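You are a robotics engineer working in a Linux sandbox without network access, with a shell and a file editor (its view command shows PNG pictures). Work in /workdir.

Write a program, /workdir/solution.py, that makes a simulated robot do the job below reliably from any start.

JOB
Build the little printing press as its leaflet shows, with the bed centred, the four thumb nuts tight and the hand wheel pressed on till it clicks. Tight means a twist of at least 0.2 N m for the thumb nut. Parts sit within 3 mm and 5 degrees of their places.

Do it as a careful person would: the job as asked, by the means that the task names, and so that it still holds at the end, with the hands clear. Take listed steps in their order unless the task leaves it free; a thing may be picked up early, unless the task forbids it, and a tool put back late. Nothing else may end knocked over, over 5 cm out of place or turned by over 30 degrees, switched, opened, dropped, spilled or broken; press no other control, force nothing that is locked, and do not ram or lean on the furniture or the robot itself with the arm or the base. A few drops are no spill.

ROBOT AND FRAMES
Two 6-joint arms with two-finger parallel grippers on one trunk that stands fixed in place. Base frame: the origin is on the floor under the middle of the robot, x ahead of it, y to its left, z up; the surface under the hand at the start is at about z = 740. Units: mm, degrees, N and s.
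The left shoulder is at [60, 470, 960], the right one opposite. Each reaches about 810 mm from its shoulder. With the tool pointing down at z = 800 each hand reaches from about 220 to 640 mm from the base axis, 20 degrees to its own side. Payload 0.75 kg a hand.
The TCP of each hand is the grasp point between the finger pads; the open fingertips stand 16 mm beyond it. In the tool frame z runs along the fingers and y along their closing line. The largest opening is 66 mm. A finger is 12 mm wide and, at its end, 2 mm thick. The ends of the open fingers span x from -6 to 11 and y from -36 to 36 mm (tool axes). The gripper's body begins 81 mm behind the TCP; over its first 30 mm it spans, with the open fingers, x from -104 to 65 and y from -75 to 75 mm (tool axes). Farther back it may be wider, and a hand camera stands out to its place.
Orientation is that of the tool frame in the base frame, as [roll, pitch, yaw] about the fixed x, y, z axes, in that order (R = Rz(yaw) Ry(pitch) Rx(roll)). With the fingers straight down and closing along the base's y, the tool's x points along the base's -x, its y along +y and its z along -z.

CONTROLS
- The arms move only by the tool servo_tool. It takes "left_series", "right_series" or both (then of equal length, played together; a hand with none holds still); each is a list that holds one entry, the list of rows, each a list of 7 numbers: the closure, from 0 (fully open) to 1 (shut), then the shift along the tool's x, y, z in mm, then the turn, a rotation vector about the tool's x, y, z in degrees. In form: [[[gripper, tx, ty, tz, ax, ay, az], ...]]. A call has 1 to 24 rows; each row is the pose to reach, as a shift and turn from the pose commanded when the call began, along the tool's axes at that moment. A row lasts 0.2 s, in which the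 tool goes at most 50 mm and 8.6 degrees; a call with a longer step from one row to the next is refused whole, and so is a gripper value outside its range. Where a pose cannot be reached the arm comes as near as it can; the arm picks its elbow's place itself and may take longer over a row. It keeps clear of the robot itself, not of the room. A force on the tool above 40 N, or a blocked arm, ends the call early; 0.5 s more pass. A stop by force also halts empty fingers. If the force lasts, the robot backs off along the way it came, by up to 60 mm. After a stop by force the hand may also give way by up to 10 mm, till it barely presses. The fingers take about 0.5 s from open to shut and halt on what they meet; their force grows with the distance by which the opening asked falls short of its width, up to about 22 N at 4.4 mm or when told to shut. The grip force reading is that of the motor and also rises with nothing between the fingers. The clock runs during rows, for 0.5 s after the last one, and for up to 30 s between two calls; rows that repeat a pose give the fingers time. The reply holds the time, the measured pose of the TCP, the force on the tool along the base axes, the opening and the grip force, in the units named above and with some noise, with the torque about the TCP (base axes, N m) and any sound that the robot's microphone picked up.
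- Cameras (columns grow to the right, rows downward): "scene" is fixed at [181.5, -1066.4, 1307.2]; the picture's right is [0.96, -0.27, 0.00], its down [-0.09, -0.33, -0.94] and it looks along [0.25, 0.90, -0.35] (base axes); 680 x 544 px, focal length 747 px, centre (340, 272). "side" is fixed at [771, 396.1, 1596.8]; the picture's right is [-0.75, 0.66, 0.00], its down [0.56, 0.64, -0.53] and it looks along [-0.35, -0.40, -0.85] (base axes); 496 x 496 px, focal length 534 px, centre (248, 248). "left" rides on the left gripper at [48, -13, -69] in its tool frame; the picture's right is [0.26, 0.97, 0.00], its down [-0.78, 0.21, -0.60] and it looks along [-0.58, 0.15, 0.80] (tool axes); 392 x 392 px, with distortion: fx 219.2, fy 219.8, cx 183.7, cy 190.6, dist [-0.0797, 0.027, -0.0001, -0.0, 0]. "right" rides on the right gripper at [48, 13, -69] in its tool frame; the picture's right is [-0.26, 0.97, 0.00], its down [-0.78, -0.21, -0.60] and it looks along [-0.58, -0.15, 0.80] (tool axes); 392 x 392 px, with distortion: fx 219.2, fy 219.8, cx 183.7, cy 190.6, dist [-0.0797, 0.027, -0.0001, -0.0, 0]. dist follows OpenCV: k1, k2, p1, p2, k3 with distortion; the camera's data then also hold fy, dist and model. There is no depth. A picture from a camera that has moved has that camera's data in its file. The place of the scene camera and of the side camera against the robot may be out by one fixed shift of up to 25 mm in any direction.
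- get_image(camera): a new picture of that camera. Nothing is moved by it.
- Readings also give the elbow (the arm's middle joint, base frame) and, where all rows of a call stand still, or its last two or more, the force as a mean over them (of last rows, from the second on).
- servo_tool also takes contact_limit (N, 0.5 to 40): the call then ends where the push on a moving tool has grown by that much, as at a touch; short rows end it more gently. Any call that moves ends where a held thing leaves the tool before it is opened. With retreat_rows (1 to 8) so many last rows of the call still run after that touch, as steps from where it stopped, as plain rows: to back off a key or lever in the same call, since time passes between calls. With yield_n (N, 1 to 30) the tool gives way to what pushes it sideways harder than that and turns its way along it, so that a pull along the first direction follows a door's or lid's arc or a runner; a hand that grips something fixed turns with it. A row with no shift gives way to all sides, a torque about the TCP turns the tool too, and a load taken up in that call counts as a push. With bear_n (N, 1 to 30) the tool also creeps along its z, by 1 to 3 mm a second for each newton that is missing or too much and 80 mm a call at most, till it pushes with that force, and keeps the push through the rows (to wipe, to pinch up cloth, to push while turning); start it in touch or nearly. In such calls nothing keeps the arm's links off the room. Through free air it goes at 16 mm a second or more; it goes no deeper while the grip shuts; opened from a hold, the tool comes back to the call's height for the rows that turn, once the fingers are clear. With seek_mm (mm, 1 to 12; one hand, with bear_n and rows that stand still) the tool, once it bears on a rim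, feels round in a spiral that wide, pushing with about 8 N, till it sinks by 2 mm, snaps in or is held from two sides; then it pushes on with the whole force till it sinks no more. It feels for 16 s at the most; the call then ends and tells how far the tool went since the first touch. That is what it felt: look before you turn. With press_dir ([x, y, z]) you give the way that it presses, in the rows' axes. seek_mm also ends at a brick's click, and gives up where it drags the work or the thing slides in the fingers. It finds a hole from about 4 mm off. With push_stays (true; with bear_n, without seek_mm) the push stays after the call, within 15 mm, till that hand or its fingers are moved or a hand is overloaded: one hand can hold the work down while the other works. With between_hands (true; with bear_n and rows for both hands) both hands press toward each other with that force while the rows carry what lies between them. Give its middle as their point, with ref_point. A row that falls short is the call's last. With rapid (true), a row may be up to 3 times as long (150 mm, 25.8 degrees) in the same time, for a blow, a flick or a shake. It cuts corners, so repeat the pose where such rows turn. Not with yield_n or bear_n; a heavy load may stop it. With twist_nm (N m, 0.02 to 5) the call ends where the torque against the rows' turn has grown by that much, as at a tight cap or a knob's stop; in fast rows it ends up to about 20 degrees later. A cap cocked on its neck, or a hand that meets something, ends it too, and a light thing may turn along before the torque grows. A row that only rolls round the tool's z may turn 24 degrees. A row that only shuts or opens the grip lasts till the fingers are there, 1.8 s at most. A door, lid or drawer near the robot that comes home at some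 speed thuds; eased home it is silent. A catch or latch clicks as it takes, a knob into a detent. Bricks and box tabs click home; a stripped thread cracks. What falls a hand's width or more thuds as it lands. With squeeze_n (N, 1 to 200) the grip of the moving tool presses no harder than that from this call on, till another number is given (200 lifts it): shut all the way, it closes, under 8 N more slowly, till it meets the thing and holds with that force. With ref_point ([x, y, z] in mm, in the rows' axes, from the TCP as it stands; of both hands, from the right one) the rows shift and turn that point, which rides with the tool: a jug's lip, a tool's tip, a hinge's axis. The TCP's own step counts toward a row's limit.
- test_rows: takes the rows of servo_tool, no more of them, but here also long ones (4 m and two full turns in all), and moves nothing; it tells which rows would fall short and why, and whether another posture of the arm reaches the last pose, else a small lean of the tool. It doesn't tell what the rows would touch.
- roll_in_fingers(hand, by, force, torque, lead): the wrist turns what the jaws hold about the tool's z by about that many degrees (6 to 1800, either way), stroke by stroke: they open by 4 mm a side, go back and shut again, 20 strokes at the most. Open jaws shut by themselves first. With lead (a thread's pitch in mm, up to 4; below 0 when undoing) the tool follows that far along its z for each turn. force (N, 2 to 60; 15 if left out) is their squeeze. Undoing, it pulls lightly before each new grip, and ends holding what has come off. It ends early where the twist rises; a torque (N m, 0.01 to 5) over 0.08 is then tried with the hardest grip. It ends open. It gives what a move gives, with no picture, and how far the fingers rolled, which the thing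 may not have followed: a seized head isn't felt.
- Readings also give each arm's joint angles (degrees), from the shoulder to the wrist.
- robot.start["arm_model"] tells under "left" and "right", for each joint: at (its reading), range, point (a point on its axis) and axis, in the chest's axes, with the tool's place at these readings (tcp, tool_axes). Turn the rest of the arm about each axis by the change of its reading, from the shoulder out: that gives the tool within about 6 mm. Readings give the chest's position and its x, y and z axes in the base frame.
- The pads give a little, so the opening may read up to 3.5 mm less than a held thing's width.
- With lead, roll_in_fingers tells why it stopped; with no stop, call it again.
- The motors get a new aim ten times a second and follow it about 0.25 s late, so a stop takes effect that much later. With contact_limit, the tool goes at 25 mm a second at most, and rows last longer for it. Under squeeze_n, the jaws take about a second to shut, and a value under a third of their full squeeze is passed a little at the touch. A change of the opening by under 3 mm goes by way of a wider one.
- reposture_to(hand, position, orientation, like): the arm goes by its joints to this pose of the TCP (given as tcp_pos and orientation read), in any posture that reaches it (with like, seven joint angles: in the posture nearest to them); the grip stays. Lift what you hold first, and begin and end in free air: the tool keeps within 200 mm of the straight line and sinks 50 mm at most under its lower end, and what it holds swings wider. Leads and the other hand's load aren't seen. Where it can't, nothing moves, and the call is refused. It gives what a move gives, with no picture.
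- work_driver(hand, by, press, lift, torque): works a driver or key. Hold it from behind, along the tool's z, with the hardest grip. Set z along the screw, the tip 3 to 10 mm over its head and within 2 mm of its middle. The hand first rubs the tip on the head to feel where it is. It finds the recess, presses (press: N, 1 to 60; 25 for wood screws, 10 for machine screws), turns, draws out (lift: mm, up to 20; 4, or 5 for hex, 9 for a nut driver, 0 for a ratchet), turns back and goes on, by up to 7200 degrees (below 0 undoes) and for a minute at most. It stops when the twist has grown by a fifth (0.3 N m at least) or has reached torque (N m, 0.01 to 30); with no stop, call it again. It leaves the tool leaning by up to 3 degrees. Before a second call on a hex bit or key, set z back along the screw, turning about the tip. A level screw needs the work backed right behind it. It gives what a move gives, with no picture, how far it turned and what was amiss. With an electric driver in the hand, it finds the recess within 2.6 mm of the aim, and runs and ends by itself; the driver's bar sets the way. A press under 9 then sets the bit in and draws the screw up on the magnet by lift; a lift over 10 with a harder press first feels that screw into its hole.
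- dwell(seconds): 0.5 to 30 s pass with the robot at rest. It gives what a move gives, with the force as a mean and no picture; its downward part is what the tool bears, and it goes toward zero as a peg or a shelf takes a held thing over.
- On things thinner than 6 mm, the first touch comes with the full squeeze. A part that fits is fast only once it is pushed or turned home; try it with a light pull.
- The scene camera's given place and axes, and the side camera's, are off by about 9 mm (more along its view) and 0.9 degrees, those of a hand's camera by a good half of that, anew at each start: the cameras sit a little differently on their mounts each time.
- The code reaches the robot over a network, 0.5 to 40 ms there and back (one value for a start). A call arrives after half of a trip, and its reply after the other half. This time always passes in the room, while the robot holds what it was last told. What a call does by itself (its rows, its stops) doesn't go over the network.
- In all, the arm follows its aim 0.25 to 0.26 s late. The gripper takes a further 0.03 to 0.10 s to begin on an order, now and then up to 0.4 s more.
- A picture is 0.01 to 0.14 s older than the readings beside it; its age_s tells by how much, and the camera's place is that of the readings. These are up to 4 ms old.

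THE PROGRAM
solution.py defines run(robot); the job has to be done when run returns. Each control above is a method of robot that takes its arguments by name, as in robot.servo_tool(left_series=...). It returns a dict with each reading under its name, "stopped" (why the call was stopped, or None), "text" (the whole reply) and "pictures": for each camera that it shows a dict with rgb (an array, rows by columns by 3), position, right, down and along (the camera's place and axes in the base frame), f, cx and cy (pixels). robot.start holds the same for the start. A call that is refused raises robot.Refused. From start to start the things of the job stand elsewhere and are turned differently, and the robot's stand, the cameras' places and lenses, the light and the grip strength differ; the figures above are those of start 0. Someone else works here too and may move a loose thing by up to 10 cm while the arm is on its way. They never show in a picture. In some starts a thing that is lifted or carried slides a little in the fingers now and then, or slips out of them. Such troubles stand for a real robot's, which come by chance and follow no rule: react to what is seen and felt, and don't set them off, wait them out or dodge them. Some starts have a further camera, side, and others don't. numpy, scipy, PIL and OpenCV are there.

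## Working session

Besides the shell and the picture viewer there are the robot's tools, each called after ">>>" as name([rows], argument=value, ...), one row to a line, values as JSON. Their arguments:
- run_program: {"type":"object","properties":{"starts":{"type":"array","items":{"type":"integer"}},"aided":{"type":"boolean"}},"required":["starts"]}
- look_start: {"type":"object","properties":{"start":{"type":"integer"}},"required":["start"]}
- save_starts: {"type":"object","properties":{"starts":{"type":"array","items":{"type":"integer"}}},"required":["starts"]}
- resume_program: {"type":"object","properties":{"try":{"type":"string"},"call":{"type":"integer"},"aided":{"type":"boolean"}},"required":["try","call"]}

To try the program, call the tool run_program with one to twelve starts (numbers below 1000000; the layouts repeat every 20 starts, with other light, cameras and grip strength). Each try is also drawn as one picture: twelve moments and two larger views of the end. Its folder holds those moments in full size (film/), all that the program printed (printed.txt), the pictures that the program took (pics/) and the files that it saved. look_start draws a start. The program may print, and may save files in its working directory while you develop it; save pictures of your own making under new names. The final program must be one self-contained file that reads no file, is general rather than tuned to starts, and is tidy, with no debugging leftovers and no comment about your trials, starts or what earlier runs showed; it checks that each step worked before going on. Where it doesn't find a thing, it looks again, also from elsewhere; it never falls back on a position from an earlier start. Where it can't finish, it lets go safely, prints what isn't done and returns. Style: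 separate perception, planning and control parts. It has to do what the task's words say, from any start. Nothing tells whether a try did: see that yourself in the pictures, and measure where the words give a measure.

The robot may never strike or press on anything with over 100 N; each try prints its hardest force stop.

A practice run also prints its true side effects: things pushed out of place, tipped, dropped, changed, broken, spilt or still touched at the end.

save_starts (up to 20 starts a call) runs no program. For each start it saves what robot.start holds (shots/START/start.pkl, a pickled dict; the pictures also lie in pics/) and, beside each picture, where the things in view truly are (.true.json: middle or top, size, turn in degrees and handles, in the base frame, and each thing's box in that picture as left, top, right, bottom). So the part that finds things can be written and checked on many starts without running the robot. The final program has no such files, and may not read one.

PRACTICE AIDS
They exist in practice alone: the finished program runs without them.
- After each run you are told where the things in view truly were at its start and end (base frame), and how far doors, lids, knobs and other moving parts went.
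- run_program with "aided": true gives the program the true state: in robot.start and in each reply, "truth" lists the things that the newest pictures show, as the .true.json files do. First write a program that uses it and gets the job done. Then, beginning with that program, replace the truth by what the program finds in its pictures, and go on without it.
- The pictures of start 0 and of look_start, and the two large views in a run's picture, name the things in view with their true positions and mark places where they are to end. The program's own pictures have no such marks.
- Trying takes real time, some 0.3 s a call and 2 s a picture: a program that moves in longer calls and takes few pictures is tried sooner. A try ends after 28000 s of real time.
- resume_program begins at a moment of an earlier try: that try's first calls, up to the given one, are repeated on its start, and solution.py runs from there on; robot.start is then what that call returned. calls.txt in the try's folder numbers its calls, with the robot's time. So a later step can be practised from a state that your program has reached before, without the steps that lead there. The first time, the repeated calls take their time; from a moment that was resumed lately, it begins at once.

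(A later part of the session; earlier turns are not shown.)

```bash
cd /workdir && sed -n 1,330p src/b_vision.py
```

```text
# ======================================================================================================
# Perception: one picture
# ======================================================================================================

# Colours against the table's, as means and spreads of log brightness, warmth (red against blue) and tint.
PALETTE = {
    "table": ((0, 0, 0), (0.14, 0.03, 0.014)),
    "shade": ((-0.5, 0.03, 0), (0.35, 0.05, 0.025)),
    "cream": ((0.1, -0.01, -0.036), (0.18, 0.035, 0.014)),
    "white": ((0.42, -0.14, -0.027), (0.18, 0.045, 0.02)),
    "grey": ((-0.25, -0.22, -0.04), (0.26, 0.055, 0.025)),
    "black": ((-1.05, -0.19, -0.03), (0.36, 0.075, 0.04)),
    "brown": ((-0.72, -0.13, 0.075), (0.22, 0.055, 0.035)),
    "green": ((-0.6, -0.14, -0.4), (0.35, 0.08, 0.12)),
    "red": ((-0.55, -0.12, 0.82), (0.4, 0.09, 0.22)),
    "yellow": ((-0.5, 0.75, -0.14), (0.4, 0.22, 0.09)),
}
NEUTRAL = ("black", "grey", "steel", "white", "cream")
TONES = np.array([[1 / 3, 1 / 3, 1 / 3], [0, 1, -1], [1, -1.4, 0.4]], np.float32)
CONTRASTS = np.array([[1 / 3, 1 / 3, 1 / 3], [0, 0.8, -0.8], [1, -1.4, 0.4]], np.float32)


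def blurred(image, sigma):
    return cv2.GaussianBlur(image, (0, 0), sigma)


def sample(image, places):
    places = places.astype(np.float32)
    return cv2.remap(image, places[..., 0], places[..., 1], cv2.INTER_LINEAR, borderMode=cv2.BORDER_REPLICATE)


def camera_pose(picture):
    axes = np.array([picture[name] for name in ("right", "down", "along")]).T
    return pose(picture["position"], Rotation.from_matrix(axes).as_matrix())


def coloured(rows, colour):
    """Which rows of an outline bound the colour. Those with little trust are on bare steel."""
    return (rows[:, 10] > 0) & ((rows[:, 9] > 0.35) | (colour == "steel"))


class View:
    """A hand camera's picture, and the fitting of drawings to it. Poses here are in the camera's frame."""

    def __init__(self, picture):
        self.up = camera_pose(picture)[2, :3]
        self.rgb = picture["rgb"].astype(np.float32)
        self.size = self.rgb.shape[0]
        self.focal, self.centre = np.array([picture["f"], picture["fy"]]), np.array([picture["cx"], picture["cy"]])
        self.bend = picture["dist"][:2]
        self.contrasts = blurred(self.rgb, 0.7) @ CONTRASTS.T
        self.colours, self.ridges = {}, {}
        self.random = np.random.default_rng(0)

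    def pixels(self, points):
        flat = points[..., :2] / np.maximum(points[..., 2:], 1)
        square = np.minimum((flat ** 2).sum(-1, keepdims=True), 3)
        return self.centre + self.focal * flat * (1 + square * (self.bend[0] + square * self.bend[1]))

    def rays(self, pixels):
        rays = np.concatenate([(pixels - self.centre) / self.focal, np.ones_like(pixels[..., :1])], -1)
        for _ in range(4):
            rays[..., :2] += (pixels - self.pixels(rays)) / self.focal
        return rays

    def ground(self, camera, level):
        """Where the rays through every fourth pixel meet a level plane."""
        rays = self.rays(np.stack(np.meshgrid(*[np.arange(1.5, self.size, 4)] * 2), -1)) @ camera[:3, :3].T
        return camera[:3, 3] + rays * (camera[2, 3] - level) / np.maximum(-rays[..., 2:], 1e-3)

    def shows(self, points):
        pixels = self.pixels(points)
        return (points[:, 2] > 10) & (pixels > 4).all(1) & (pixels < (self.size - 5, self.size - 18)).all(1)

    def classify(self, table, history):
        """Works out how likely each pixel has each colour, given the grid's cells that should show bare table and
        the table's tones in this camera's earlier pictures."""
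        tones = np.log(blurred(self.rgb, 1.0) + 8) @ TONES.T
        coarse = cv2.resize(tones, table.shape, interpolation=cv2.INTER_AREA)
        history.append(np.median(coarse[table] if table.sum() > 50 else coarse.reshape(-1, 3), 0))
        usual = local = np.median(history, 0)
        for spreads in ((0.5, 0.06, 0.025), (0.2, 0.05, 0.015)):
            weight = table * np.exp(-0.5 * (((coarse - local) / spreads) ** 2).sum(-1))
            local = (blurred(coarse * weight[..., None], 9) + 0.003 * usual) / (blurred(weight, 9)[..., None] + 0.003)
        self.tones = tones - cv2.resize(local.astype(np.float32), tones.shape[:2])
        odds = {name: (1 + (((self.tones - np.float32(mean)) / np.float32(spread)) ** 2).sum(-1) / 8) ** -5.5
                / np.float32(np.prod(spread)) for name, (mean, spread) in PALETTE.items()}
        total = sum(odds.values()) + 0.05
        self.colours = {(name, 0): value / total for name, value in odds.items()}
        self.colours["steel", 0] = self.colours["white", 0] + self.colours["grey", 0]
        self.colours["dark", 0] = np.maximum(-self.tones[..., 0] / 0.9, -self.tones[..., 1] / 0.16).clip(0, 1)

    def colour(self, name, blur):
        if (name, blur) not in self.colours:
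            self.colours[name, blur] = blurred(self.colours[name, 0], blur)
        return self.colours[name, blur]

    def trace(self, rows, frame):
        """Each outline point's pixel, outward normal, length per mm, and motion for a nudge of the frame."""
        points = apply(frame, rows[:, :3])
        pixels = self.pixels(points)
        slopes = np.stack([(self.pixels(points + 0.01 * axis) - pixels) * 100 for axis in frame[:3, :3].T], -1)
        along, outward = np.einsum("nij,nj->ni", slopes, rows[:, 3:6]), np.einsum("nij,nj->ni", slopes, rows[:, 6:9])
        normals = unit(along)[:, ::-1] * (1, -1)
        normals *= np.where((normals * outward).sum(1, keepdims=True) < 0, -1, 1)
        motion = np.concatenate([slopes, np.cross(rows[:, None, :3], slopes) * RAD], -1)
        return pixels, normals, np.linalg.norm(along, axis=1), motion

    def match(self, colour, pixels, normals, weights, blur):
        """How well outlines (one in each row of pixels) have the colour inside and not outside, up to 1."""
        image, depth = self.colour(colour, blur), (0.8 + blur) * normals
        return (sample(image, pixels - depth) - sample(image, pixels + depth)).clip(-1, 1) @ (weights / weights.sum())

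    def creases(self, blur):
        """How near each pixel is to a clear edge, for six directions across it: six pictures, one under the other."""
        if blur not in self.ridges:
            if blur == 1:
                slopes = [cv2.Sobel(self.contrasts, -1, dx, 1 - dx) / (4 * self.contrasts[..., :1] + 60) for dx in (1, 0)]
                sizes = [np.linalg.norm(np.cos(a) * slopes[0] + np.sin(a) * slopes[1], axis=2)
                         for a in np.float32(np.arange(6) * np.pi / 6)]
                tops = cv2.dilate(np.max(sizes, 0), np.ones((5, 5)))
                self.ridges[1] = np.vstack([size ** 2 / (size ** 2 + 0.5 * tops ** 2 + 0.05 ** 2) * 1.5 for size in sizes])
            else:
                self.ridges[blur] = blurred(self.creases(1), 0.8 * blur) * blur ** 0.6
        return self.ridges[blur]

    def agreement(self, rows, colour, pixels, normals, lengths, blur):
        """How well outlines (one in each row of pixels) lie on edges and round their colour."""
        weights, rim = lengths * rows[:, 9], coloured(rows, colour)
        score = self.match(colour, pixels[:, rim], normals[rim], weights[rim], blur) if rim.any() else 0
        if blur <= 4:
            sheets = np.round(np.arctan2(normals[:, 1], normals[:, 0]) * 6 / np.pi) % 6
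            places = pixels.clip(0, self.size - 1) + np.outer(sheets, (0, self.size))
            score = 0.15 * blur * score + sample(self.creases(blur), places) @ (weights / weights.sum())
        return score

    def search(self, rows, colour, frame, cov):
        """The nudge, among those that cov allows, that lays the outline best on the picture."""
        rows = rows[::len(rows) // 130 + 1]
        if len(rows) < 10:
            return np.zeros(6)
        pixels, normals, lengths, motion = self.trace(rows, frame)
        values, vectors = np.linalg.eigh(cov)
        root = vectors * np.sqrt(values.clip(0))
        _, sizes, ways = np.linalg.svd(motion.reshape(-1, 6) @ root / np.sqrt(len(rows)), full_matrices=False)
        root, sizes = root @ ways[sizes > 0.5].T, sizes[sizes > 0.5]
        best = np.zeros((1, len(sizes)))
        for blur, stride in ((8, 12), (4, 6), (2, 3), (2, 2), (1, 1.5), (1, 0.7)):
            if len(sizes) and stride < max(sizes[0] * 1.3, 1):
                spread = np.minimum(1.3, (1e3 if len(best) == 1 else stride) / sizes)
                count = min(200 * len(sizes), 700) // len(best)
                draws = np.repeat(best, count, 0) + self.random.normal(size=(count * len(best), len(sizes))) * spread
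                draws = np.vstack([np.zeros(len(sizes)), best, draws])
                moved = pixels + (draws @ (motion @ root).reshape(-1, len(sizes)).T).reshape(len(draws), -1, 2)
                score = self.agreement(rows, colour, moved, normals, lengths, blur) - 0.003 * (draws ** 2).sum(1)
                best = draws[np.argsort(-score)[:8]]
        return root @ best[0]

    def edges(self, pixels, normals, reach):
        """How far along each normal the nearest clear edge lies, and its contrast."""
        steps = np.arange(-reach - 1, reach + 1.01, 0.5)
        places = pixels[:, None] + steps[:, None] * normals[:, None]
        profile = sum(sample(self.contrasts, places + k * normals[:, None, ::-1] * (1, -1)) for k in (-1, 0, 1)) / 3
        slope, steps = np.linalg.norm(profile[:, 2:] - profile[:, :-2], axis=2), steps[2:-2]
        before, here, after = slope[:, :-2], slope[:, 1:-1], slope[:, 2:]
        peaks = here * (here >= before) * (here > after)
        chosen = np.arange(len(pixels)), np.argmax(peaks * np.exp(-0.5 * (steps / reach) ** 2), 1)
        fine = 0.25 * (before - after)[chosen] / np.minimum((before - 2 * here + after)[chosen], -1e-6)
        return steps[chosen[1]] + fine.clip(-0.5, 0.5), peaks[chosen] / (profile[..., 0].mean(1) + 15)

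    def bears_out(self, rows, frame):
        """How much of these lines the picture shows, less what it does not."""
        if not len(rows):
            return 0.0
        pixels, normals, lengths, _ = self.trace(rows, frame)
        gaps, contrast = self.edges(pixels, normals, 2)
        return rows[:, 9] * np.minimum(0.6 * lengths, 1.5) @ np.where((np.abs(gaps) < 1.1) & (contrast > 0.025), 1, -1)

    def fit(self, visible, colour, frame, cov, spacing=2.5):
        """Fits the outline that visible(frame) gives, starting from the frame and within cov."""
        rows, _ = visible(frame)
        step = self.search(rows, colour, frame, cov)
        rows, share = visible(nudged(frame, step))
        if np.linalg.norm(step[3:]) > 4:
            step += self.search(rows, colour, nudged(frame, step), cov / 4)
            rows, share = visible(nudged(frame, step))
        if len(rows) < 12:
            return None
        faint = 0.012 if colour == "cream" else 0.025
        for reach in (4, 3, 2.5, 2, 2):
            pixels, normals, lengths, motion = self.trace(rows, nudged(frame, step))
            gaps, contrast = self.edges(pixels, normals, reach)
            slopes = np.einsum("ni,nij->nj", normals, motion)
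            worth = rows[:, 9] * np.minimum(lengths * spacing / 4, 1.5)
            weights = worth * (contrast / faint / 4 - 0.2).clip(0, 1) / (1 + (gaps * 4 / reach) ** 2) / 0.35 ** 2
            info, pull = slopes.T @ (slopes * weights[:, None]), slopes.T @ (weights * (gaps + slopes @ step))
            step = cov @ np.linalg.solve(np.eye(6) + info @ cov, pull)
        rim, found = worth * rows[:, 10] + 1e-9, (np.abs(gaps) < 1.1) & (contrast > faint)
        likeness = max(self.match(colour, pixels[None], normals, rim * coloured(rows, colour) + 1e-9, blur)[0] for blur in (1, 2))
        endwise = rim * slopes[:, 1] ** 2 / (motion[:, :, 1] ** 2).sum(1)       # long edges alone fit anywhere along y
        support = min(rim @ found / rim.sum(), endwise @ found / endwise.sum() + 0.3 if endwise.sum() > 3 else 1)
        if colour == "steel":       # it mirrors what is about it, so a clear outline has to do
            likeness = max(1.3 * likeness, support - 0.5)
        bias = 0.08 + 0.0008 * np.linalg.norm(apply(frame, rows[:, :3].mean(0)))
        radius = max(rows[:, :3].std(0).max() * 1.7, 8)
        temper = np.eye(6) + info * np.repeat([bias, bias / radius / RAD], 3) ** 2
        return Fit(nudged(frame, step), np.linalg.solve(temper, info), np.linalg.solve(temper, pull - info @ step),
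                   support, likeness, share, 4 * rim.sum(), worth @ (2 * found - 1))


class Fit(collections.namedtuple("Fit", "frame info rest support likeness share length merit")):
    """A fitted outline: info and rest are the normal equations for a further nudge of its frame. Support is the
    part of it that lies on edges, likeness how well its colour ends there, share how much shows (length pixels),
    and merit what the picture confirms of all its lines, less what it does not."""

    def pull(self, expected):
        return self.rest + self.info @ offset(expected, self.frame)

    def unspun(self, expected):
        """The fit without what it says of the turn about y."""
        share = self.info[4] / (self.info[4, 4] + 1e-9)
        return self._replace(frame=self.frame @ pose(axes=rot(Y * -offset(expected, self.frame)[4])),
                             info=self.info - np.outer(share, self.info[4]), rest=self.rest - share * self.rest[4])

    def convincing(self, margin=0.0):
        return self.support > 0.58 + margin * (1.4 - 1.5 * self.likeness) and self.likeness > 0.2 + margin / 2


# ======================================================================================================
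# Perception: the scene
# ======================================================================================================

WORK_LOW, WORK_HIGH = np.array([150.0, -370]), np.array([715.0, 520])
ORDER = ("base", "clamp", "spacer", "saddle", "rest", "wheel", "black roller", "nut", "bed", "silver roller")


def spreads(*values):
    return np.diag(np.square(values, dtype=float))


def outer_spreads(frame, *values):
    """Spreads along and about the axes in which a frame is given, as the covariance of its own nudge."""
    turn = carried(pose(axes=frame[:3, :3]))
    return turn @ spreads(*values) @ turn.T


def on_table(places, beyond=0):
    return (places[..., :2] > WORK_LOW - beyond).all(-1) & (places[..., :2] < WORK_HIGH + beyond).all(-1)


class Thing:
    """A part, with its pose in whatever holds it: the table (None), the base, or a hand (by its name)."""

    def __init__(self, kind, slot):
        self.kind, self.shape, self.slot = kind, SHAPES[kind], slot
        self.holder, self.local = None, np.eye(4)
        self.fit = None         # in the newest picture
        self.lost = False
        self.grasp = None       # by which it was last taken
        self.unseen = 0         # in how many pictures running it did not show as it is held
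        self.faith = None       # how well pictures bear out which way up it is, once that has been in doubt

    def __repr__(self):
        return self.kind


class Scene:
    """A Kalman filter over the poses of all things and the errors of both arms."""

    def __init__(self, start):
        self.linkages = {hand: Linkage(start, hand) for hand in HANDS}
        self.slots = {hand: np.arange(Linkage.SIZE) + i * Linkage.SIZE for i, hand in enumerate(HANDS)}
        self.mounts, self.looked, self.bends = {}, {}, {}
        for hand in HANDS:
            self.mounts[hand] = inverse(read_pose(start, hand)) @ camera_pose(start["pictures"][hand])
            self.looked[hand] = self.linkages[hand].angles
        self.cov = spreads(*np.tile(Linkage.SPREAD, 2))
        self.things, self.stands = [], []
        self.hints = []         # scores, kinds and places at which a closer look may pay
        self.finger_looks = dict.fromkeys(HANDS, 0)
        self.table_tones = {hand: [] for hand in HANDS}

    def find(self, kind):
        return [thing for thing in self.things if thing.kind == kind]

    def present(self):
        """The things whose place is known."""
        return [thing for thing in self.things if not thing.lost and not getattr(thing.holder, "lost", False)]

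    def on_stand(self, frame):
        return any(np.linalg.norm(frame[:2, 3] - stand[:2]) < 45 for stand in self.stands)

    def riders(self, holder):
        return [thing for thing in self.things if thing.holder is holder]

    def frame(self, item):
        """Where a thing, a hand's tool or the room (None) is."""
        if item is None:
            return np.eye(4)
        if item in HANDS:
            return self.linkages[item].true_tool(self.linkages[item].angles)
        return self.frame(item.holder) @ item.local

    def mount(self, hand):
        return nudged(self.mounts[hand], self.linkages[hand].errors[Linkage.MOUNT])

    def camera(self, hand):
        return self.frame(hand) @ self.mount(hand)

    def gain(self, item):
        """The nudge of an item's frame for a change of the filter's state."""
        gain = np.zeros((6, len(self.cov)))
        if item in HANDS:
            if item not in self.bends or self.bends[item][0] is not self.linkages[item].angles:
                self.bends[item] = self.linkages[item].angles, self.linkages[item].sensitivity(self.linkages[item].angles)
            gain[:, self.slots[item]] = self.bends[item][1]
        elif item is not None:
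            gain = carried(item.local) @ self.gain(item.holder)
            gain[:, item.slot] += np.eye(6)
        return gain

    def camera_gain(self, hand, seen):
        """The nudge of a frame that rides with the camera at the pose seen."""
        gain = carried(self.mount(hand)) @ self.gain(hand)
        gain[:, self.slots[hand][Linkage.MOUNT]] += np.eye(6)
        return carried(seen) @ gain

    def update(self, gain, info, pull):
```

```bash
cd /workdir && sed -n 331,620p src/b_vision.py
```

```text
        across = self.cov @ gain.T
        weight = across @ np.linalg.inv(np.eye(6) + info @ gain @ across)
        change = weight @ pull
        self.cov -= weight @ info @ across.T
        self.cov = (self.cov + self.cov.T) / 2
        for hand in HANDS:
            self.linkages[hand].errors += change[self.slots[hand]]
        for thing in self.things:
            thing.local = nudged(thing.local, change[thing.slot])

    def loosen(self, thing, cov):
        self.cov[np.ix_(thing.slot, thing.slot)] += cov

    def put(self, thing, holder, local, cov):
        """Forgets what was known of a thing's pose and sets it anew."""
        thing.holder, thing.local, thing.lost = holder, local, False
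        self.cov[thing.slot], self.cov[:, thing.slot] = 0, 0
        self.loosen(thing, cov)

    def hand_over(self, thing, holder):
        """Keeps a thing where it is and lets it ride with another holder from now on."""
        local = inverse(self.frame(holder)) @ self.frame(thing)
        change = np.eye(len(self.cov))
        change[thing.slot] = self.gain(thing) - carried(local) @ self.gain(holder)
        self.cov = change @ self.cov @ change.T
        thing.holder, thing.local = holder, local

    def add(self, kind):
        thing = Thing(kind, np.arange(6) + len(self.cov))
        self.cov = np.pad(self.cov, (0, 6))
        self.things.append(thing)
        return thing

    def observe(self, hand, picture, doubted=None):
        """Takes in a picture. doubted maps things to what their covariance may have grown by."""
        self.linkages[hand].refine(camera_pose(picture) @ inverse(self.mounts[hand]))
        self.forget_play(hand)
        view, doubted = View(picture), doubted or {}
        view.classify(self.bare_table(view, hand), self.table_tones[hand])
        if self.finger_looks[hand] < 4 and self.linkages[hand].width > 30 and all(thing.holder != hand for thing in self.things):
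            self.fit_fingers(view, hand)
        for thing in self.things:
            thing.fit = None
        strayed = [thing for thing in self.things if thing.lost]
        for thing in sorted(self.things, key=lambda t: (t.holder != hand, t in doubted, ORDER.index(t.kind))):
            self.track(view, hand, thing, doubted.get(thing))
        self.discover(view, hand)
        for thing in strayed:
            if thing.lost and (thing.kind == "base" or self.vacant(thing.kind, thing.local)):
                thing.lost = False
                self.track(view, hand, thing, None, strict=True)
                thing.lost = thing.fit is None
        return view

    def forget_play(self, hand):
        """The part of the arm's error that changes with its posture fades as it moves."""
        kept = np.exp(-np.linalg.norm(self.linkages[hand].angles - self.looked[hand]) / 25)
        slots = self.slots[hand][Linkage.PLAY]
        self.cov[slots] *= kept
        self.cov[:, slots] *= kept
        self.cov[slots, slots] += (1 - kept ** 2) * Linkage.SPREAD[Linkage.PLAY] ** 2
        self.linkages[hand].errors[Linkage.PLAY] *= kept
        self.looked[hand] = self.linkages[hand].angles

    def fit_fingers(self, view, hand):
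        rows = finger_outline(self.linkages[hand].width)

        def visible(frame):
            return rows[view.shows(apply(frame, rows[:, :3]))], 1.0

        seen = inverse(self.mount(hand))
        gain = self.gain(hand) - self.camera_gain(hand, seen)
        fit = view.fit(visible, "dark", seen, gain @ self.cov @ gain.T + spreads(0.3, 0.3, 0.3, 0, 0, 0))
        if fit and fit.support > 0.72:
            self.update(gain, fit.info / 2, fit.pull(seen) / 2)
            self.finger_looks[hand] += 1

    def screens(self, hand, besides=None, colours=None):
        """What can stand in the camera's way: solids, the way into their frame, and a safety margin."""
        camera = self.camera(hand)
        return [(finger_solids(self.linkages[hand].width), self.mount(hand), 1.2)] + [
            (thing.shape.solids, inverse(self.frame(thing)) @ camera, 0.8)
            for thing in self.present() if thing is not besides and (colours is None or thing.shape.colour in colours)]

    def bare_table(self, view, hand, beyond=0, colours=None):
        """The cells of the picture's grid that look at the table and at no known thing (of these colours)."""
        camera = self.camera(hand)
        places = view.ground(camera, TABLE)
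        points = apply(inverse(camera), places.reshape(-1, 3))
        bare = on_table(places, beyond).ravel() & view.shows(points)
        bare[bare] = ~hidden(points[bare], self.screens(hand, None, colours), 2)
        return bare.reshape(places.shape[:2])

    @staticmethod
    def visibility(view, shape, screens, riders=()):
        """A function that gives, for a frame, the rows of the shape's outline that show and their share of it."""
        def visible(frame):
            rows = shape.outline(frame, view.up)
            rows = rows[~hidden(apply(frame, rows[:, :3]), [(shape.solids, inverse(frame), -0.4)])]
            points = apply(frame, rows[:, :3])
            shown = view.shows(points)
            own = [(rider.shape.solids, inverse(frame @ rider.local), 0.8) for rider in riders]
            shown[shown] = ~hidden(points[shown], screens + own)
            return rows[shown], rows[shown, 9].sum() / (rows[:, 9].sum() + 1e-9)
        return visible

    def fit_shape(self, view, shape, screens, seen, cov, riders=()):
        fit = view.fit(self.visibility(view, shape, screens, riders), shape.colour, seen,
                       cov + spreads(0, 0, 0, 0, shape.spin, 0), shape.step)
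        return fit.unspun(seen) if fit and shape.spin else fit

    def track(self, view, hand, thing, doubt, strict=False):
        """Fits a thing about where it is expected. A mounted one is believed to have moved only on clear evidence."""
        seen = inverse(self.camera(hand)) @ self.frame(thing)
        distance = np.linalg.norm(seen[:3, 3])
        if thing not in self.present() or distance > 520 or not view.shows(apply(seen, thing.shape.edges[:, :3])).any():
            return
        gain = self.gain(thing) - self.camera_gain(hand, seen)
        expected, screens = gain @ self.cov @ gain.T, self.screens(hand, thing)
        if doubt is None and thing.holder is None:
            doubt = outer_spreads(thing.local, 2, 2, 0, 0, 0, 2)
        fit = None if doubt is None else self.fit_shape(view, thing.shape, screens, seen, 1.5 * expected + doubt)
        favour = 0.1 * isinstance(thing.holder, Thing)
        if fit is None or favour or fit.support < 0.8:
            firm = self.fit_shape(view, thing.shape, screens, seen, 1.5 * expected)
            if firm and (fit is None or firm.support + favour > fit.support):
                fit = firm
        if fit is None or fit.length < 25 or strict and not (fit.convincing(0.12) and fit.length > 100):
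            return
        if not fit.convincing():
            plain = fit.share > 0.7 or thing.kind == "base" and fit.length > 200
            thing.lost = thing.holder is None and plain and distance < 380 and not fit.convincing(-0.1)
            return
        pull = fit.pull(seen)
        surprise = pull @ np.linalg.lstsq(fit.info + fit.info @ expected @ fit.info, pull, rcond=1e-9)[0]
        if surprise > 25:
            if doubt is None or fit.share < 0.4:
                return
            self.loosen(thing, doubt * 4)
        self.update(gain, fit.info, pull)
        thing.fit = fit
        if thing.faith is not None and thing.holder is None and distance < 200 and fit.share > 0.5:
            self.weigh_groove(view, thing, screens)

    def weigh_groove(self, view, block, screens):
        """A block has the same outline either way up; this turns it over if its groove shows on the other side."""
        over, visible = pose(axes=rot(Y * 180)), self.visibility(view, block.shape, screens)
        for frame, sign in ((block.fit.frame, 1), (block.fit.frame @ over, -1)):
            rows, _ = visible(frame)
            block.faith += sign * view.bears_out(rows[np.abs(rows[:, 1]) < 7.6], frame)
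        if block.faith < -6:
            self.cov[block.slot] = carried(over) @ self.cov[block.slot]
            self.cov[:, block.slot] = self.cov[:, block.slot] @ carried(over).T
            block.local, block.faith = block.local @ over, -block.faith
        block.faith = min(block.faith, 20)

    def discover(self, view, hand):
        """Looks for the things that are not known or not where they were."""
        if "base" in self.missing():
            self.seek_base(view, hand)
        for kinds in (["wheel"], ORDER[1:]):
            found = [(kind, self.examine(view, hand, kind, ray))
                     for kind in kinds if kind in self.missing() for ray in self.patches(view, hand, kind)]
            for kind, fit in sorted((f for f in found if f[1]), key=lambda f: -f[1].support - f[1].likeness):
                near = np.linalg.norm(fit.frame[:3, 3]) < 240 or len(LIES[kind]) == 1 or not self.strayed(kind)
                if near and fit.share > 0.7 and fit.convincing(0.14):
                    self.adopt(hand, kind, fit)
                elif fit.support > 0.5 and fit.likeness > 0.3 and self.vacant(kind, self.camera(hand) @ fit.frame):
                    self.hints.append((fit.support + fit.likeness, kind, (self.camera(hand) @ fit.frame)[:3, 3]))
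        self.hints = [hint for hint in self.hints if hint[1] in self.missing()]

    def strayed(self, kind):
        return [thing for thing in self.find(kind) if thing.lost]

    def missing(self):
        return [kind for kind in ORDER if sum(not thing.lost for thing in self.find(kind)) < COUNTS[kind]]

    def seek_base(self, view, hand):
        """Lays the base's square over the picture's green, as seen from above, and fits it from there."""
        camera, shape, trials = self.camera(hand), SHAPES["base"], []
        places = view.ground(camera, TABLE + PLATE)
        votes = 2 * view.colour("green", 1) - view.colour("table", 1) - view.colour("shade", 1)
        votes = cv2.resize(votes, places.shape[:2], interpolation=cv2.INTER_AREA)[on_table(places)]
        before = next((heading(base.local[:3, 0]) for base in self.find("base")), -90)
        riders = [rider for base in self.find("base") for rider in self.riders(base)]
        for axes in (rot(Z * (before + turn)) for turn in range(-44, 45, 4)):
            sums = np.histogram2d(*(places[on_table(places)] @ axes)[:, :2].T, np.arange(-902, 902, 4), weights=votes)[0]
            sums = cv2.boxFilter(sums, -1, (41, 41), normalize=False)
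            cell = np.argwhere(sums > sums.max() - 0.5).mean(0)
            trials.append((sums.max(), pose(axes @ (*(4 * cell - 900), TABLE), axes)))
        score, frame = max(trials, key=lambda trial: trial[0])
        fit = score > 150 and self.fit_shape(view, shape, self.screens(hand), inverse(camera) @ frame,
                                             spreads(6, 6, 3, 2, 2, 4), riders)
        if fit and fit.convincing(0.14) and np.linalg.eigvalsh(fit.info[np.ix_((0, 1, 5), (0, 1, 5))])[0] > 1:
            self.adopt(hand, "base", fit)

    def patches(self, view, hand, kind):
        """Rays, in base axes, to where the picture has much of a kind's colour and nothing known accounts for it."""
        camera, colour = self.camera(hand), SHAPES[kind].colour
        alike = NEUTRAL if colour in NEUTRAL else (colour,)
        bare = self.bare_table(view, hand, 30, alike if self.strayed(kind) else None).astype(np.float32)
        image = blurred(view.colour(colour, 1) * cv2.resize(bare, (view.size,) * 2), 12 if kind == "bed" else 4)
        peaks = np.argwhere((image >= cv2.dilate(image, np.ones((21, 21)))) & (image > 0.3))
        rays = []
        for row, column in sorted(peaks, key=lambda p: -image[p[0], p[1]])[:6]:
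            ray = camera[:3, :3] @ view.rays(np.array([[column, row]], float))[0]
            ray *= (TABLE + 20 - camera[2, 3]) / min(ray[2], -1e-3)
            if np.linalg.norm(ray) < 470 and all(np.linalg.norm(ray - other) > 25 for other in rays):
                rays.append(ray)
        return rays

    def examine(self, view, hand, kind, ray):
        """The best fit of a kind of thing along a ray. One that has strayed may lie in any way, and on other things."""
        camera, shape, strayed = self.camera(hand), SHAPES[kind], self.strayed(kind)
        screens, fits = self.screens(hand), []
        for lie in LIES[kind] if strayed else [AXES]:
            score, seen = self.rough_match(view, camera, kind, lie, resting_height(kind, lie) if strayed else STANDING[kind], ray)
            if score > 0.12:
                gain = self.camera_gain(hand, seen)
                slack = outer_spreads(lie, *((4, 4, 7, 5, 5, 5) if strayed else (3, 3, 2, 1, 1, 5)))
                fits.append(self.fit_shape(view, shape, screens, seen, slack + gain @ self.cov @ gain.T / 2))
        return max(filter(None, fits), key=lambda fit: fit.merit, default=None)

    @staticmethod
    def rough_match(view, camera, kind, lie, height, ray):
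        """Tries a part that lies one way in all turns and at all places near a ray; gives the best score and frame."""
        shape, trials = SHAPES[kind], []
        corners = shape.solids[0].corners @ lie.T
        place = camera[:3, 3] + ray * (TABLE + height + 0.5 * corners[:, 2].max() - camera[2, 3]) / ray[2]
        shifts = np.array(list(itertools.product(np.linspace(-1, 1, 11), np.linspace(-1, 1, 15), [0])))
        shifts = (shifts * (np.ptp(corners, axis=0) * 0.4 + 4)) @ lie
        for yaw in range(96, 270, 12) if np.ptp(np.ptp(corners[:, :2], axis=0)) > 1 else [0]:
            seen = inverse(camera) @ pose((*place[:2], TABLE + height), rot(Z * yaw) @ lie)
            rows = shape.outline(seen, view.up)
            rows = rows[coloured(rows, shape.colour)]
            rows = rows[::len(rows) // 60 + 1]
            _, normals, lengths, _ = view.trace(rows, seen)
            scores = view.match(shape.colour, view.pixels(apply(seen, rows[:, :3] + shifts[:, None])), normals,
                                lengths * rows[:, 9].clip(0.4, 1), 2)
            trials.append((scores.max(), seen @ pose(shifts[scores.argmax()])))
        return max(trials, key=lambda trial: trial[0])

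    def vacant(self, kind, frame):
        """Whether a part could be at this frame: on the table, and not inside a known thing."""
        core = apply(frame, SHAPES[kind].solids[0].corners * np.array([0.6, 0.3, 0])[:, None, None]).reshape(-1, 3)
        return on_table(frame[:3, 3]) and all(thing.shape.solids[0].distance(apply(inverse(self.frame(thing)), core)).min() > 0
                                              for thing in self.present())

    def adopt(self, hand, kind, fit):
        """Takes a fitted thing into the scene, as lying on the table unless the fit says otherwise."""
        camera, strayed = self.camera(hand), self.strayed(kind)
        frame = camera @ fit.frame
        lie = max(LIES[kind], key=lambda axes: axes[2] @ frame[2, :3])
        height, ray = resting_height(kind, lie) if strayed else STANDING[kind], frame[:3, 3] - camera[:3, 3]
        tilt = np.cross(frame[:3, :3] @ lie[2], Z) / RAD
        slack = (1.5 if kind in ROUND else 0.2) * np.ones(3)
        if strayed and kind != "base" and (kind in ROUND or np.linalg.norm(tilt) > 6 or frame[2, 3] > TABLE + height + 6):
            slack = (3, 4, 4)
        else:
            frame = pose(frame[:3, 3] + ray * (TABLE + height - frame[2, 3]) / ray[2], rot(tilt) @ frame[:3, :3])
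        if kind not in self.missing() or not self.vacant(kind, frame):
            return
        thing = min(strayed, key=lambda t: np.linalg.norm(t.local[:3, 3] - frame[:3, 3])) if strayed else self.add(kind)
        if kind in ROUND and not strayed:
            self.stands.append(frame[:3, 3])
        self.put(thing, None, frame, outer_spreads(frame, 40, 40, *slack, 20))
        seen = inverse(camera) @ frame
        self.update(self.gain(thing) - self.camera_gain(hand, seen), fit.info, fit.pull(seen))
        thing.fit, thing.faith = fit, 0 if strayed and kind in ("saddle", "clamp") else None


def hidden(points, screens, extra=0.0):
    """Which points, in the camera's frame, lie behind any of the screens."""
    result = np.zeros(len(points), bool)
    for solids, way, margin in screens:
        inner = apply(way, points)
        for solid in solids:
            result |= solid.blocks(way[:3, 3], inner, margin + extra)
    return result
```

```bash
cd /workdir && cat src/c_plan.py src/d_arm.py
```

```text
# ======================================================================================================
# Planning
# ======================================================================================================

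SIDE = {"left": 1, "right": -1}
STRETCH = 596.0                         # the wrist's greatest useful distance from its shoulder
PALM = [cuboid((-28, -75, -135), (28, 75, -81)), cuboid((-104, -25, -135), (0, 25, -81)),
        cuboid((-45, -45, -250), (45, 45, -135))]
CAMERA = cuboid((-21, -21, -24), (21, 21, 1))
PLATFORM = Shape("black", 10).box((-100, -600, TABLE), (148, 600, 868))       # the robot's own stand

# How a kind is held: the room at each side of it on taking and on leaving it, and the fingertips' height in it.
Hold = collections.namedtuple("Hold", "room ease tip")
HOLDS = {"saddle": Hold(8, 5, 1), "spacer": Hold(8, 5, 11), "clamp": Hold(8, 5, 1.5), "rest": Hold(8, 5, 5),
         "nut": Hold(7, 5, -2.5), "bed": Hold(4, 1.7, -2.6), "wheel": Hold(6, 5, -4),
         "black roller": Hold(5, 4, -3.5), "silver roller": Hold(5, 3.5, -2.5)}

# A grasp is a pose of the tool in a part's frame. A plan adds by which of its symmetries the part is taken, and
# the frame at which it is put down.
Grasp = collections.namedtuple("Grasp", "cost tool width room")
Plan = collections.namedtuple("Plan", "cost grasp turn goal")


@functools.cache
def symmetries(kind):
    """The turns that leave a kind of part as it is."""
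    spins = range(0, 360, 15) if kind == "nut" else (0,) if kind in ("silver roller", "wheel") else (0, 180)
    rolls = range(0, 360, 6) if kind in ROUND else (0, 180) if kind in ("spacer", "nut") else (0,)
    return np.array([pose(axes=rot(Z * spin) @ rot(Y * roll)) for spin in spins for roll in rolls])


@functools.cache
def grasps(kind, final):
    """The grasps of a kind, the cheapest first. Final ones suit its seat; the others take it however it lies."""
    steepest = 0 if final and kind == "nut" else 24 if final and kind in BLOCKS else 56
    pitches = [pitch for pitch in (*range(0, 57, 8), -10, -20, -32, -42) if abs(pitch) <= steepest and (pitch > -25 or not final)]
    yaws = (-90,) if final and kind == "wheel" else (90, -90) if kind in ("silver roller", "wheel") else (90,)
    rolls = (0, 90, -90, 180) if kind in BLOCKS and not final else (0,)
    result = []
    for roll, yaw, pitch in itertools.product(rolls, yaws, pitches):
        corners, axes = SHAPES[kind].solids[0].corners @ rot(Y * roll), downward(yaw, pitch)
        low, high = corners.min(0), corners.max(0)
        if kind in BLOCKS:
            shifts = (-13, 18) if roll % 180 and kind != "rest" else (0,) if final else (0, -20, 20)
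        else:
            shifts = (0, -8, 8, -14, 14) if "roller" in kind else (0,) if kind != "bed" else (-5,) if final else (0, -30, 30)
        for shift, room in itertools.product(shifts, (HOLDS[kind].room, 3)):
            height = (high[2] - 13 if roll else HOLDS[kind].tip) + 4 * abs(np.sin(pitch * RAD))
            tip = TIP * (kind != "nut" or pitch != 0, 1, 1)
            tool = pose(axes=rot(Y * roll)) @ pose(((low[0] + high[0]) / 2, shift, height) - axes @ tip, axes)
            result.append(Grasp(abs(pitch) / 16 + abs(shift) / 15 + 9 * (room == 3), tool, round(high[0] - low[0]), room))
    return sorted(result, key=lambda grasp: grasp.cost)


def exit_way(tool):
    """The way by which open fingers leave a part: upward, but never along their closing line."""
    return unit(Z - tool[2, 1] * tool[:3, 1])


class Planner:
    """Finds reachable, collision-free poses and routes in the scene as it is believed to be."""

    def __init__(self, scene):
        self.scene = scene
        self.berth = 0.0        # how much farther than drawn the hands are to keep from the robot's own stand

    def obstacles(self, *besides):
        """Each standing thing's body, the way into its frame, and points on it."""
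        result = [(PLATFORM.body, pose(-self.berth * (X + Z)), PLATFORM.skeleton + self.berth * (X + Z))]
        for thing in self.scene.things:
            if thing not in besides and thing.holder not in HANDS:
                frame = self.scene.frame(thing)
                result.append((thing.shape.body, inverse(frame), apply(frame, thing.shape.skeleton)))
        return result

    def gripper(self, hand, width, load=None):
        extra = [Solid(apply(load.local, solid.corners)) for solid in load.shape.solids] if load else []
        return Body(finger_solids(width) + PALM + [Solid(apply(self.scene.mounts[hand], CAMERA.corners))] + extra)

    @staticmethod
    def gap(body, tool, obstacles):
        """The least distance between a body that rides with the tool and the obstacles, and its lowest point."""
        corners, way, least = apply(tool, body.corners), inverse(tool), 30.0
        low, high = corners.min(0) - least, corners.max(0) + least
        for solid, into, points in obstacles:
            points = points[(points > low).all(1) & (points < high).all(1)]
            if len(points):
                least = min(least, body.distance(apply(way, points)), solid.distance(apply(into, corners)))
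        return least, corners[:, 2].min()

    def posture(self, hand, tool):
        """Joint readings, well within their limits and with the wrist unflipped, for a pose of the tool, or None."""
        linkage = self.scene.linkages[hand]
        if linkage.stretch(tool) > STRETCH + 6:
            return None
        bearing = heading(apply(tool, linkage.wrist) - linkage.shoulder)
        yaw = wrapped(heading(np.cross(tool[:3, 1], Z)) - bearing)
        for roll in (0, 75, -75):
            angles = linkage.solve(tool, [-SIDE[hand] * bearing, 25, 85, roll, 50, SIDE[hand] * yaw])
            if angles is not None:
                angles = wrapped(angles)
                inside = np.abs(angles - linkage.limits.mean(1)) < np.ptp(linkage.limits, axis=1) / 2 - 5
                if inside.all() and abs(angles[3]) < 120 and angles[4] > 15:
                    return angles
        return None

    def strain(self, hand, tools):
        """A quick guess at how awkward each of these poses is for the arm."""
        linkage = self.scene.linkages[hand]
        stretch = np.linalg.norm(tools[:, :3] @ (*linkage.wrist, 1) - linkage.shoulder, axis=1)
        outward = unit((tools[:, :3, 3] - linkage.shoulder) * (1, 1, 0))
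        twist = wrapped(heading(np.cross(tools[:, :3, 1], Z).T) - heading(outward.T))
        lean = np.linalg.norm(tools[:, :2, 2], axis=1) + np.abs(np.cross(tools[:, :3, 2], outward)[:, 2])
        cost = ((stretch - 545).clip(0) / 28) ** 2 + (twist / 90) ** 2 + lean + 4 * tools[:, 2, 1] ** 2
        return np.where((200 < stretch) & (stretch < STRETCH) & (tools[:, 2, 2] < -0.5), cost, np.inf)

    def reaches(self, hand, kind, frame):
        """Whether a hand can hold a kind of part at this frame from straight above."""
        return np.isfinite(self.strain(hand, frame @ symmetries(kind) @ grasps(kind, True)[0].tool).min())

    def best_frame(self, hand, frames, grasp, room, obstacles, floor, bound):
        """The least cost below bound of holding a part at one of these frames by a grasp, and that frame's index."""
        tools, best = frames @ grasp.tool, (bound, None)
        strains = self.strain(hand, tools)
        for i in np.argsort(strains)[:12]:
            if strains[i] >= best[0]:
                break
            body, cost = self.gripper(hand, grasp.width + 2 * room), 0
            for rise in (0, 15, 35, 60, 85):
                gap, low = self.gap(body, shifted(tools[i], exit_way(tools[i]) * rise), obstacles)
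                cost = max(cost, strains[i] + (max(11 - gap, 0) / 3) ** 2) if gap > 0 and low > floor else np.inf
                if cost >= best[0]:
                    break
            if cost < best[0] and self.posture(hand, tools[i]) is not None:
                best = cost, i
        return best

    def transfer(self, hand, thing, goals, final=False, frame=None):
        """The best plan for taking a thing from where it is (or from the frame) to one of the goals, or None."""
        frame = self.scene.frame(thing) if frame is None else frame
        obstacles, turns, best = self.obstacles(thing), symmetries(thing.kind), Plan(40, None, None, None)
        goals = np.concatenate([goal @ turns for goal in goals])
        floor = max(TABLE + 1.5, (frame[2, 3] - 14) * (thing.kind in ROUND and self.scene.on_stand(frame)))
        for grasp in grasps(thing.kind, final):
            if grasp.cost > best.cost:
                break
            bound = best.cost - grasp.cost - self.strain(hand, goals @ grasp.tool).min()
            taking, i = self.best_frame(hand, frame @ turns, grasp, grasp.room, obstacles, floor, bound)
            if i is not None:
                bound = best.cost - grasp.cost - taking
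                leaving, j = self.best_frame(hand, goals, grasp, HOLDS[thing.kind].ease, obstacles, TABLE + 1.5, bound)
                if j is not None:
                    best = Plan(grasp.cost + taking + leaving, grasp, turns[i], goals[j])
        return None if best.grasp is None else best

    def within_reach(self, hand, tool):
        """The pose, drawn toward the shoulder if it is too far from it."""
        linkage = self.scene.linkages[hand]
        inward = unit((linkage.shoulder - apply(tool, linkage.wrist)) * (1, 1, 0))
        while linkage.stretch(tool) > STRETCH and tool[2, 3] < 1200:
            tool = shifted(tool, 3 * inward)
        return tool

    def route(self, hand, target, load=None, lowest=TABLE):
        """Joint-space waypoints that go up, across as low as is safe, and down to the target."""
        linkage, obstacles = self.scene.linkages[hand], self.obstacles()
        body, ends = self.gripper(hand, linkage.width, load), (self.scene.frame(hand), self.within_reach(hand, target))
        goal = self.posture(hand, ends[1])
        if goal is None:
            raise Trouble(f"the {hand} arm cannot reach {target[:3, 3].round()}")
        margin = 20 if np.linalg.norm(ends[0][:2, 3] - ends[1][:2, 3]) > 30 else 8
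        for level in np.arange(max(lowest, min(end[2, 3] for end in ends)), 1060, 12):
            lifted = [self.within_reach(hand, shifted(end, Z * max(level - end[2, 3], 0))) for end in ends]
            knots = [linkage.solve(tool, near) for tool, near in zip(lifted, (linkage.angles, goal))]
            if knots[0] is None or knots[1] is None:
                continue
            count = int(np.abs(knots[1] - knots[0]).max() / 2.5) + 2
            checks = (self.gap(body, linkage.true_tool(angles), obstacles) for angles in np.linspace(*knots, count))
            if all(gap > margin and low > TABLE + margin + 5 for gap, low in checks):
                return self.leg(linkage, ends[0], lifted[0], linkage.angles)[1:] + self.leg(linkage, lifted[1], ends[1], goal)
        raise Trouble(f"the {hand} arm has no free way to {target[:3, 3].round()}")

    @staticmethod
    def leg(linkage, start, end, near):
        count = int(np.linalg.norm(end[:3, 3] - start[:3, 3]) / 30) + 2
        knots = [linkage.solve(pose(place, start[:3, :3]), near) for place in np.linspace(start[:3, 3], end[:3, 3], count)]
        return [knot for knot in knots if knot is not None]

    def lookouts(self, hand, place):
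        """Poses of the empty hand from which its camera sees a place from near, and from several sides."""
        body, obstacles = self.gripper(hand, OPENING), self.obstacles()
        for turn in (0, 55, -55):
            axes = downward(heading(place - self.scene.linkages[hand].shoulder) + turn)
            tools = (self.within_reach(hand, pose((*(place + 25 * axes[:, 0])[:2], TABLE + height), axes))
                     for height in range(115, 200, 12))
            tool = next((tool for tool in tools if self.gap(body, tool, obstacles)[0] > 22), None)
            if tool is not None and np.linalg.norm((tool[:3, 3] - place)[:2]) < 170 and self.posture(hand, tool) is not None:
                yield tool

    def free_places(self, hand, thing, lie, wish, avoid=()):
        """Places on bare table with room for a thing and the fingers, the most wished-for first. Each is a list of
        frames, for the turns in which the thing fits there."""
        def cells(points):
            return ((points[..., :2] + 600) / 2).astype(np.int32).clip(0, 799)

        stands = [stand + cuboid((-45, -70, 0), (45, 70, 1)).corners for stand in self.scene.stands]
        bare = np.ones((800, 800), np.uint8)
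        for points in [points for _, _, points in self.obstacles(thing)] + stands + list(avoid):
            cv2.fillConvexPoly(bare, cv2.convexHull(cells(points)[:, ::-1].copy()), 0)
        room = 2 * cv2.distanceTransform(bare, cv2.DIST_L2, 5)
        turns = [rot(Z * yaw) @ lie for yaw in range(0, 360, 20)]
        prints = np.array([thing.shape.skeleton[::3] @ axes.T for axes in turns])
        options = []
        for x, y in itertools.product(range(245, 560, 15), range(-320, 441, 15)):
            place = np.array([x, y, TABLE + resting_height(thing.kind, lie)])
            if 260 < np.linalg.norm((place - self.scene.linkages[hand].shoulder)[:2]) < 530:
                rooms = room[tuple(cells(place + prints).T)].min(0)
                if rooms.max() > 22:
                    cost = np.linalg.norm(place[:2] - wish) + 5 * max(60 - np.median(rooms), 0)
                    frames = [pose(place, axes) for axes, free in zip(turns, rooms) if free > max(22, min(rooms.max() - 8, 40))]
                    options.append((cost, place, frames))
        chosen = []
        for _, place, frames in sorted(options, key=lambda option: option[0]):
            if len(chosen) < 3 and all(np.linalg.norm(place - others[0][:3, 3]) > 60 for others in chosen):
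                chosen.append(frames)
        return chosen

    def in_the_way(self, frames, shape, margin, *besides):
        """The loose things that a shape would come near as it passes through these frames."""
        def near(thing):
            points = apply(self.scene.frame(thing), thing.shape.skeleton * (1, 1, 0))
            return any(shape.solids[0].distance(apply(inverse(frame), points) * (1, 1, 0)).min() < margin for frame in frames)
        return [thing for thing in self.scene.things if thing not in besides and thing.holder is None and near(thing)]


# ======================================================================================================
# Control: the arms
# ======================================================================================================

class Rig:
    """Both arms: it plays their commands as rows, and every reply updates both."""

    def __init__(self, robot, linkages):
        self.robot, self.reply = robot, robot.start
        self.arms = {hand: Arm(self, linkages[hand]) for hand in HANDS}
        self.snapped = False        # by ear: a snap fit has taken, and has not popped off since
        self.hemmed = False         # a move has fallen short, to keep clear of the robot's body

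    def call(self, control, **arguments):
        try:
            self.reply = getattr(self.robot, control)(**arguments)
        except self.robot.Refused as refusal:
            raise Trouble(f"a call was refused: {refusal}") from refusal
        for arm in self.arms.values():
            arm.linkage.read(self.reply)
        for sound in re.findall("snap|click|pop", str(self.reply.get("heard"))):
            self.snapped = sound != "pop"
        return self.reply

    def play(self, commands, **options):
        """Plays each given arm's commanded joint angles, all in step; returns why they stopped, if they did."""
        arms = list(commands)
        steps, i = list(np.stack([[arm.command, *commands[arm]] for arm in arms], 1)), 1
        while i < len(steps):
            if max(arm.span(a, b) for arm, a, b in zip(arms, steps[i - 1], steps[i])) > 46:
                steps.insert(i, (steps[i - 1] + steps[i]) / 2)
            else:
                i += 1
        for first in range(1, len(steps), 24):
            batch = np.array(steps[first:first + 24])
            stopped = self.send({arm: (arm.rows(batch[:, i]), batch[-1, i]) for i, arm in enumerate(arms)}, **options)
            if stopped:
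                return stopped
        return None

    def send(self, moves, **options):
        """Sends each given arm's rows, which end at the commanded joint angles given with them."""
        reply = self.call("servo_tool", **options, **{arm.hand + "_series": [rows] for arm, (rows, _) in moves.items()})
        self.hemmed |= "meet the robot's body" in reply["text"]
        for arm, (_, command) in moves.items():
            arm.command = command
            if "commanded pose is now" in reply["text"] or arm.hand + " hand out of reach" in reply["text"]:
                arm.command, arm.sense = arm.angles, np.zeros(6)
        if any(arm.held and (arm.linkage.width < arm.held - 6 or "left the tool" in reply["text"]) for arm in moves):
            raise Trouble("a part slipped out of the fingers")
        return reply["stopped"] or ("out of reach" if "hand out of reach" in reply["text"] else None)


class Arm:
    """Moves a soft arm in joint space, leading each joint by the play that its friction leaves."""

    SAG = np.array([0, -0.45, 0, 0, 0, 0])                       # a command lies this far off its joint's reading,
    PLAY = np.array([0.2, 0.82, 0.33, 0.18, 0.18, 0.15])         # leads it by this much either way,
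    DRIFT = np.array([0.06, 0.2, 0.33, 0.26, 0.23, 0.21])        # and by some more or less as the posture changes
    JERK = np.array([0.04, 0.1, 0.08, 0.05, 0.04, 0.04])
    STIFFNESS = np.array([1.05, 4, 4, 0.17, 0.65, 0.14])         # N m for a degree

    def __init__(self, rig, linkage):
        self.rig, self.linkage, self.hand = rig, linkage, linkage.hand
        self.command, self.doubt = self.angles, self.DRIFT ** 2  # the robot does not tell what it was commanded
        self.sense = np.zeros(6)
        self.closure, self.held = 0.0, None                      # held is the width of what the fingers carry

    @property
    def angles(self):
        return self.linkage.angles

    @property
    def tool(self):
        return self.linkage.true_tool(self.angles)

    def span(self, start, end):
        """The length of a move between two postures, with turns counted as lengths."""
        change = offset(self.linkage.links(start)[0], self.linkage.links(end)[0])
        return max(np.linalg.norm(change[:3]), 5.5 * np.linalg.norm(change[3:]))

    def rows(self, commands):
        origin = self.linkage.links(self.command)[0]
        return [[self.closure, *offset(origin, self.linkage.links(command)[0]).tolist()] for command in commands]

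    def reach(self, target, near=None):
        angles = self.linkage.solve(target, self.angles if near is None else near)
        if angles is None:
            raise Trouble(f"the {self.hand} arm cannot reach {target[:3, 3].round()}")
        return angles

    def lead(self, path):
        """The commands that draw the joints through these readings; a joint is not reversed for a trifle."""
        here, command, commands = self.angles, self.command, []
        for goal in path:
            moving = np.abs(goal - here) > np.where((goal - here) * self.sense < 0, 1.5 * self.JERK, 0.025)
            self.sense = np.where(moving, np.sign(goal - here), self.sense)
            command = np.where(moving, goal + self.SAG + self.sense * self.PLAY, command)
            here = np.where(moving, goal, here)
            commands.append(command)
        return commands

    def anchor(self):
        """Corrects the record of the command while nothing pushes, as the joints cannot be far from it then."""
        leeway = self.PLAY + 2.5 * self.DRIFT
        self.command = self.command.clip(self.angles + self.SAG - leeway, self.angles + self.SAG + leeway)

    def follow(self, path, free=True, **options):
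        """Goes through these readings. In free air, what the joints fall short by corrects the record of the command."""
        if free:
            self.anchor()
        before, commands = self.angles, self.lead(path)
        moved = (np.array(commands) != self.command).any(0)
        stopped = self.rig.play({self: commands}, **options)
        self.doubt = self.doubt + self.DRIFT ** 2 * min(np.linalg.norm(self.angles - before) / 60 + 0.06, 1)
        if free and not stopped:
            stuck = np.abs(self.angles - before) < 0.05
            short = self.command - self.angles - self.SAG - self.sense * self.PLAY + stuck * self.sense * self.JERK
            gain = moved * self.doubt / (self.doubt + 0.15 ** 2)
            self.command = self.command - gain * short.clip(-0.8, 0.8)
            self.doubt = self.doubt * (1 - gain)
        return stopped

    def sweep(self, waypoints, speed=30.0):
        """Goes through joint-space waypoints, easing in and out."""
        knots = np.array([self.angles, *waypoints])
        marks = np.cumsum([0] + [self.span(a, b) + 1e-6 for a, b in zip(knots, knots[1:])])
        count = int(marks[-1] / speed) + 3
        pace = np.minimum(np.arange(1, count + 1), np.arange(count, 0, -1)).clip(None, 2.5) ** 1.5
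        stations = np.cumsum(pace) / pace.sum() * marks[-1]
        stopped = self.follow(np.array([np.interp(stations, marks, joint) for joint in knots.T]).T)
        if stopped:
            raise Trouble(f"the {self.hand} arm was stopped on its way: {stopped}")

    def through(self, targets):
        path = [self.angles]
        for target in targets:
            path.append(self.reach(target, path[-1]))
        return path[1:]

    def line(self, target, step=10.0, free=True, **options):
        """Goes straight to a pose of the true tool."""
        start, count = self.tool, int(self.span(self.angles, self.reach(target)) / step) + 1
        poses = [nudged(start, share * offset(start, target)) for share in np.linspace(0, 1, count + 1)[1:]]
        return self.follow(self.through(poses), free, **options)

    def effect(self, point):
        """The shift of a point of the tool and its turn, in base axes, for a degree of each joint."""
        effect = self.linkage.jacobian(self.angles)
        effect[:3] += np.cross(effect[3:].T, self.tool[:3, :3] @ point).T * RAD
        return effect

    def straining(self, force, point):
        """The command that makes a point of the tool push with a force (base axes) where it is."""
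        twists = force @ self.effect(point)[:3] / RAD / 1000 / self.STIFFNESS
        self.sense = np.sign(twists) * (np.abs(twists) > self.JERK)
        return self.angles + self.SAG + self.sense * self.PLAY + twists

    def settle(self, target, slack, point=(0, 0, 0), tries=4):
        """Trims the joints that help most till a point of the tool is within slack (base axes) of its aim."""
        weights = 1 / np.array(slack, float)
        for attempt in range(tries + 1):
            tool = self.tool
            miss = weights * np.r_[apply(target, point) - apply(tool, point), rotvec(target @ inverse(tool))]
            if np.abs(miss).max() < 1 or attempt == tries:
                return np.abs(miss).max()
            effect = self.effect(point) * weights[:, None]
            choices = []
            for used in list(itertools.product((0, 1), repeat=6))[1:]:
                step = np.linalg.lstsq(effect * used, miss, rcond=1e-9)[0]
                risk = self.JERK * used * np.where(step * self.sense > 0, 1, 2)
                choices.append((((miss - effect @ step) ** 2).sum() + ((effect * risk) ** 2).sum(), tuple(step)))
            self.follow([self.angles + min(choices)[1]])

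    @property
    def twist(self):
        """How far the wrist is rolled about the tool's z: clockwise, as seen from behind the hand."""
        return -SIDE[self.hand] * self.angles[5]

    def roll(self, twist, step=22.0, **options):
        """Rolls the wrist alone."""
        command = np.r_[self.command[:5], -SIDE[self.hand] * twist]
        turn = twist + SIDE[self.hand] * self.command[5]
        turns = np.linspace(0, turn, int(abs(turn) / step) + 2)[1:]
        self.sense[5] = np.sign(command[5] - self.command[5])
        return self.rig.send({self: ([[self.closure, 0, 0, 0, 0, 0, float(turn)] for turn in turns], command)}, **options)

    def grip(self, width, **options):
        self.closure, self.held = float(np.clip(1 - width / OPENING, 0, 1)), None
        return self.rig.play({self: [self.command]}, **options)
```

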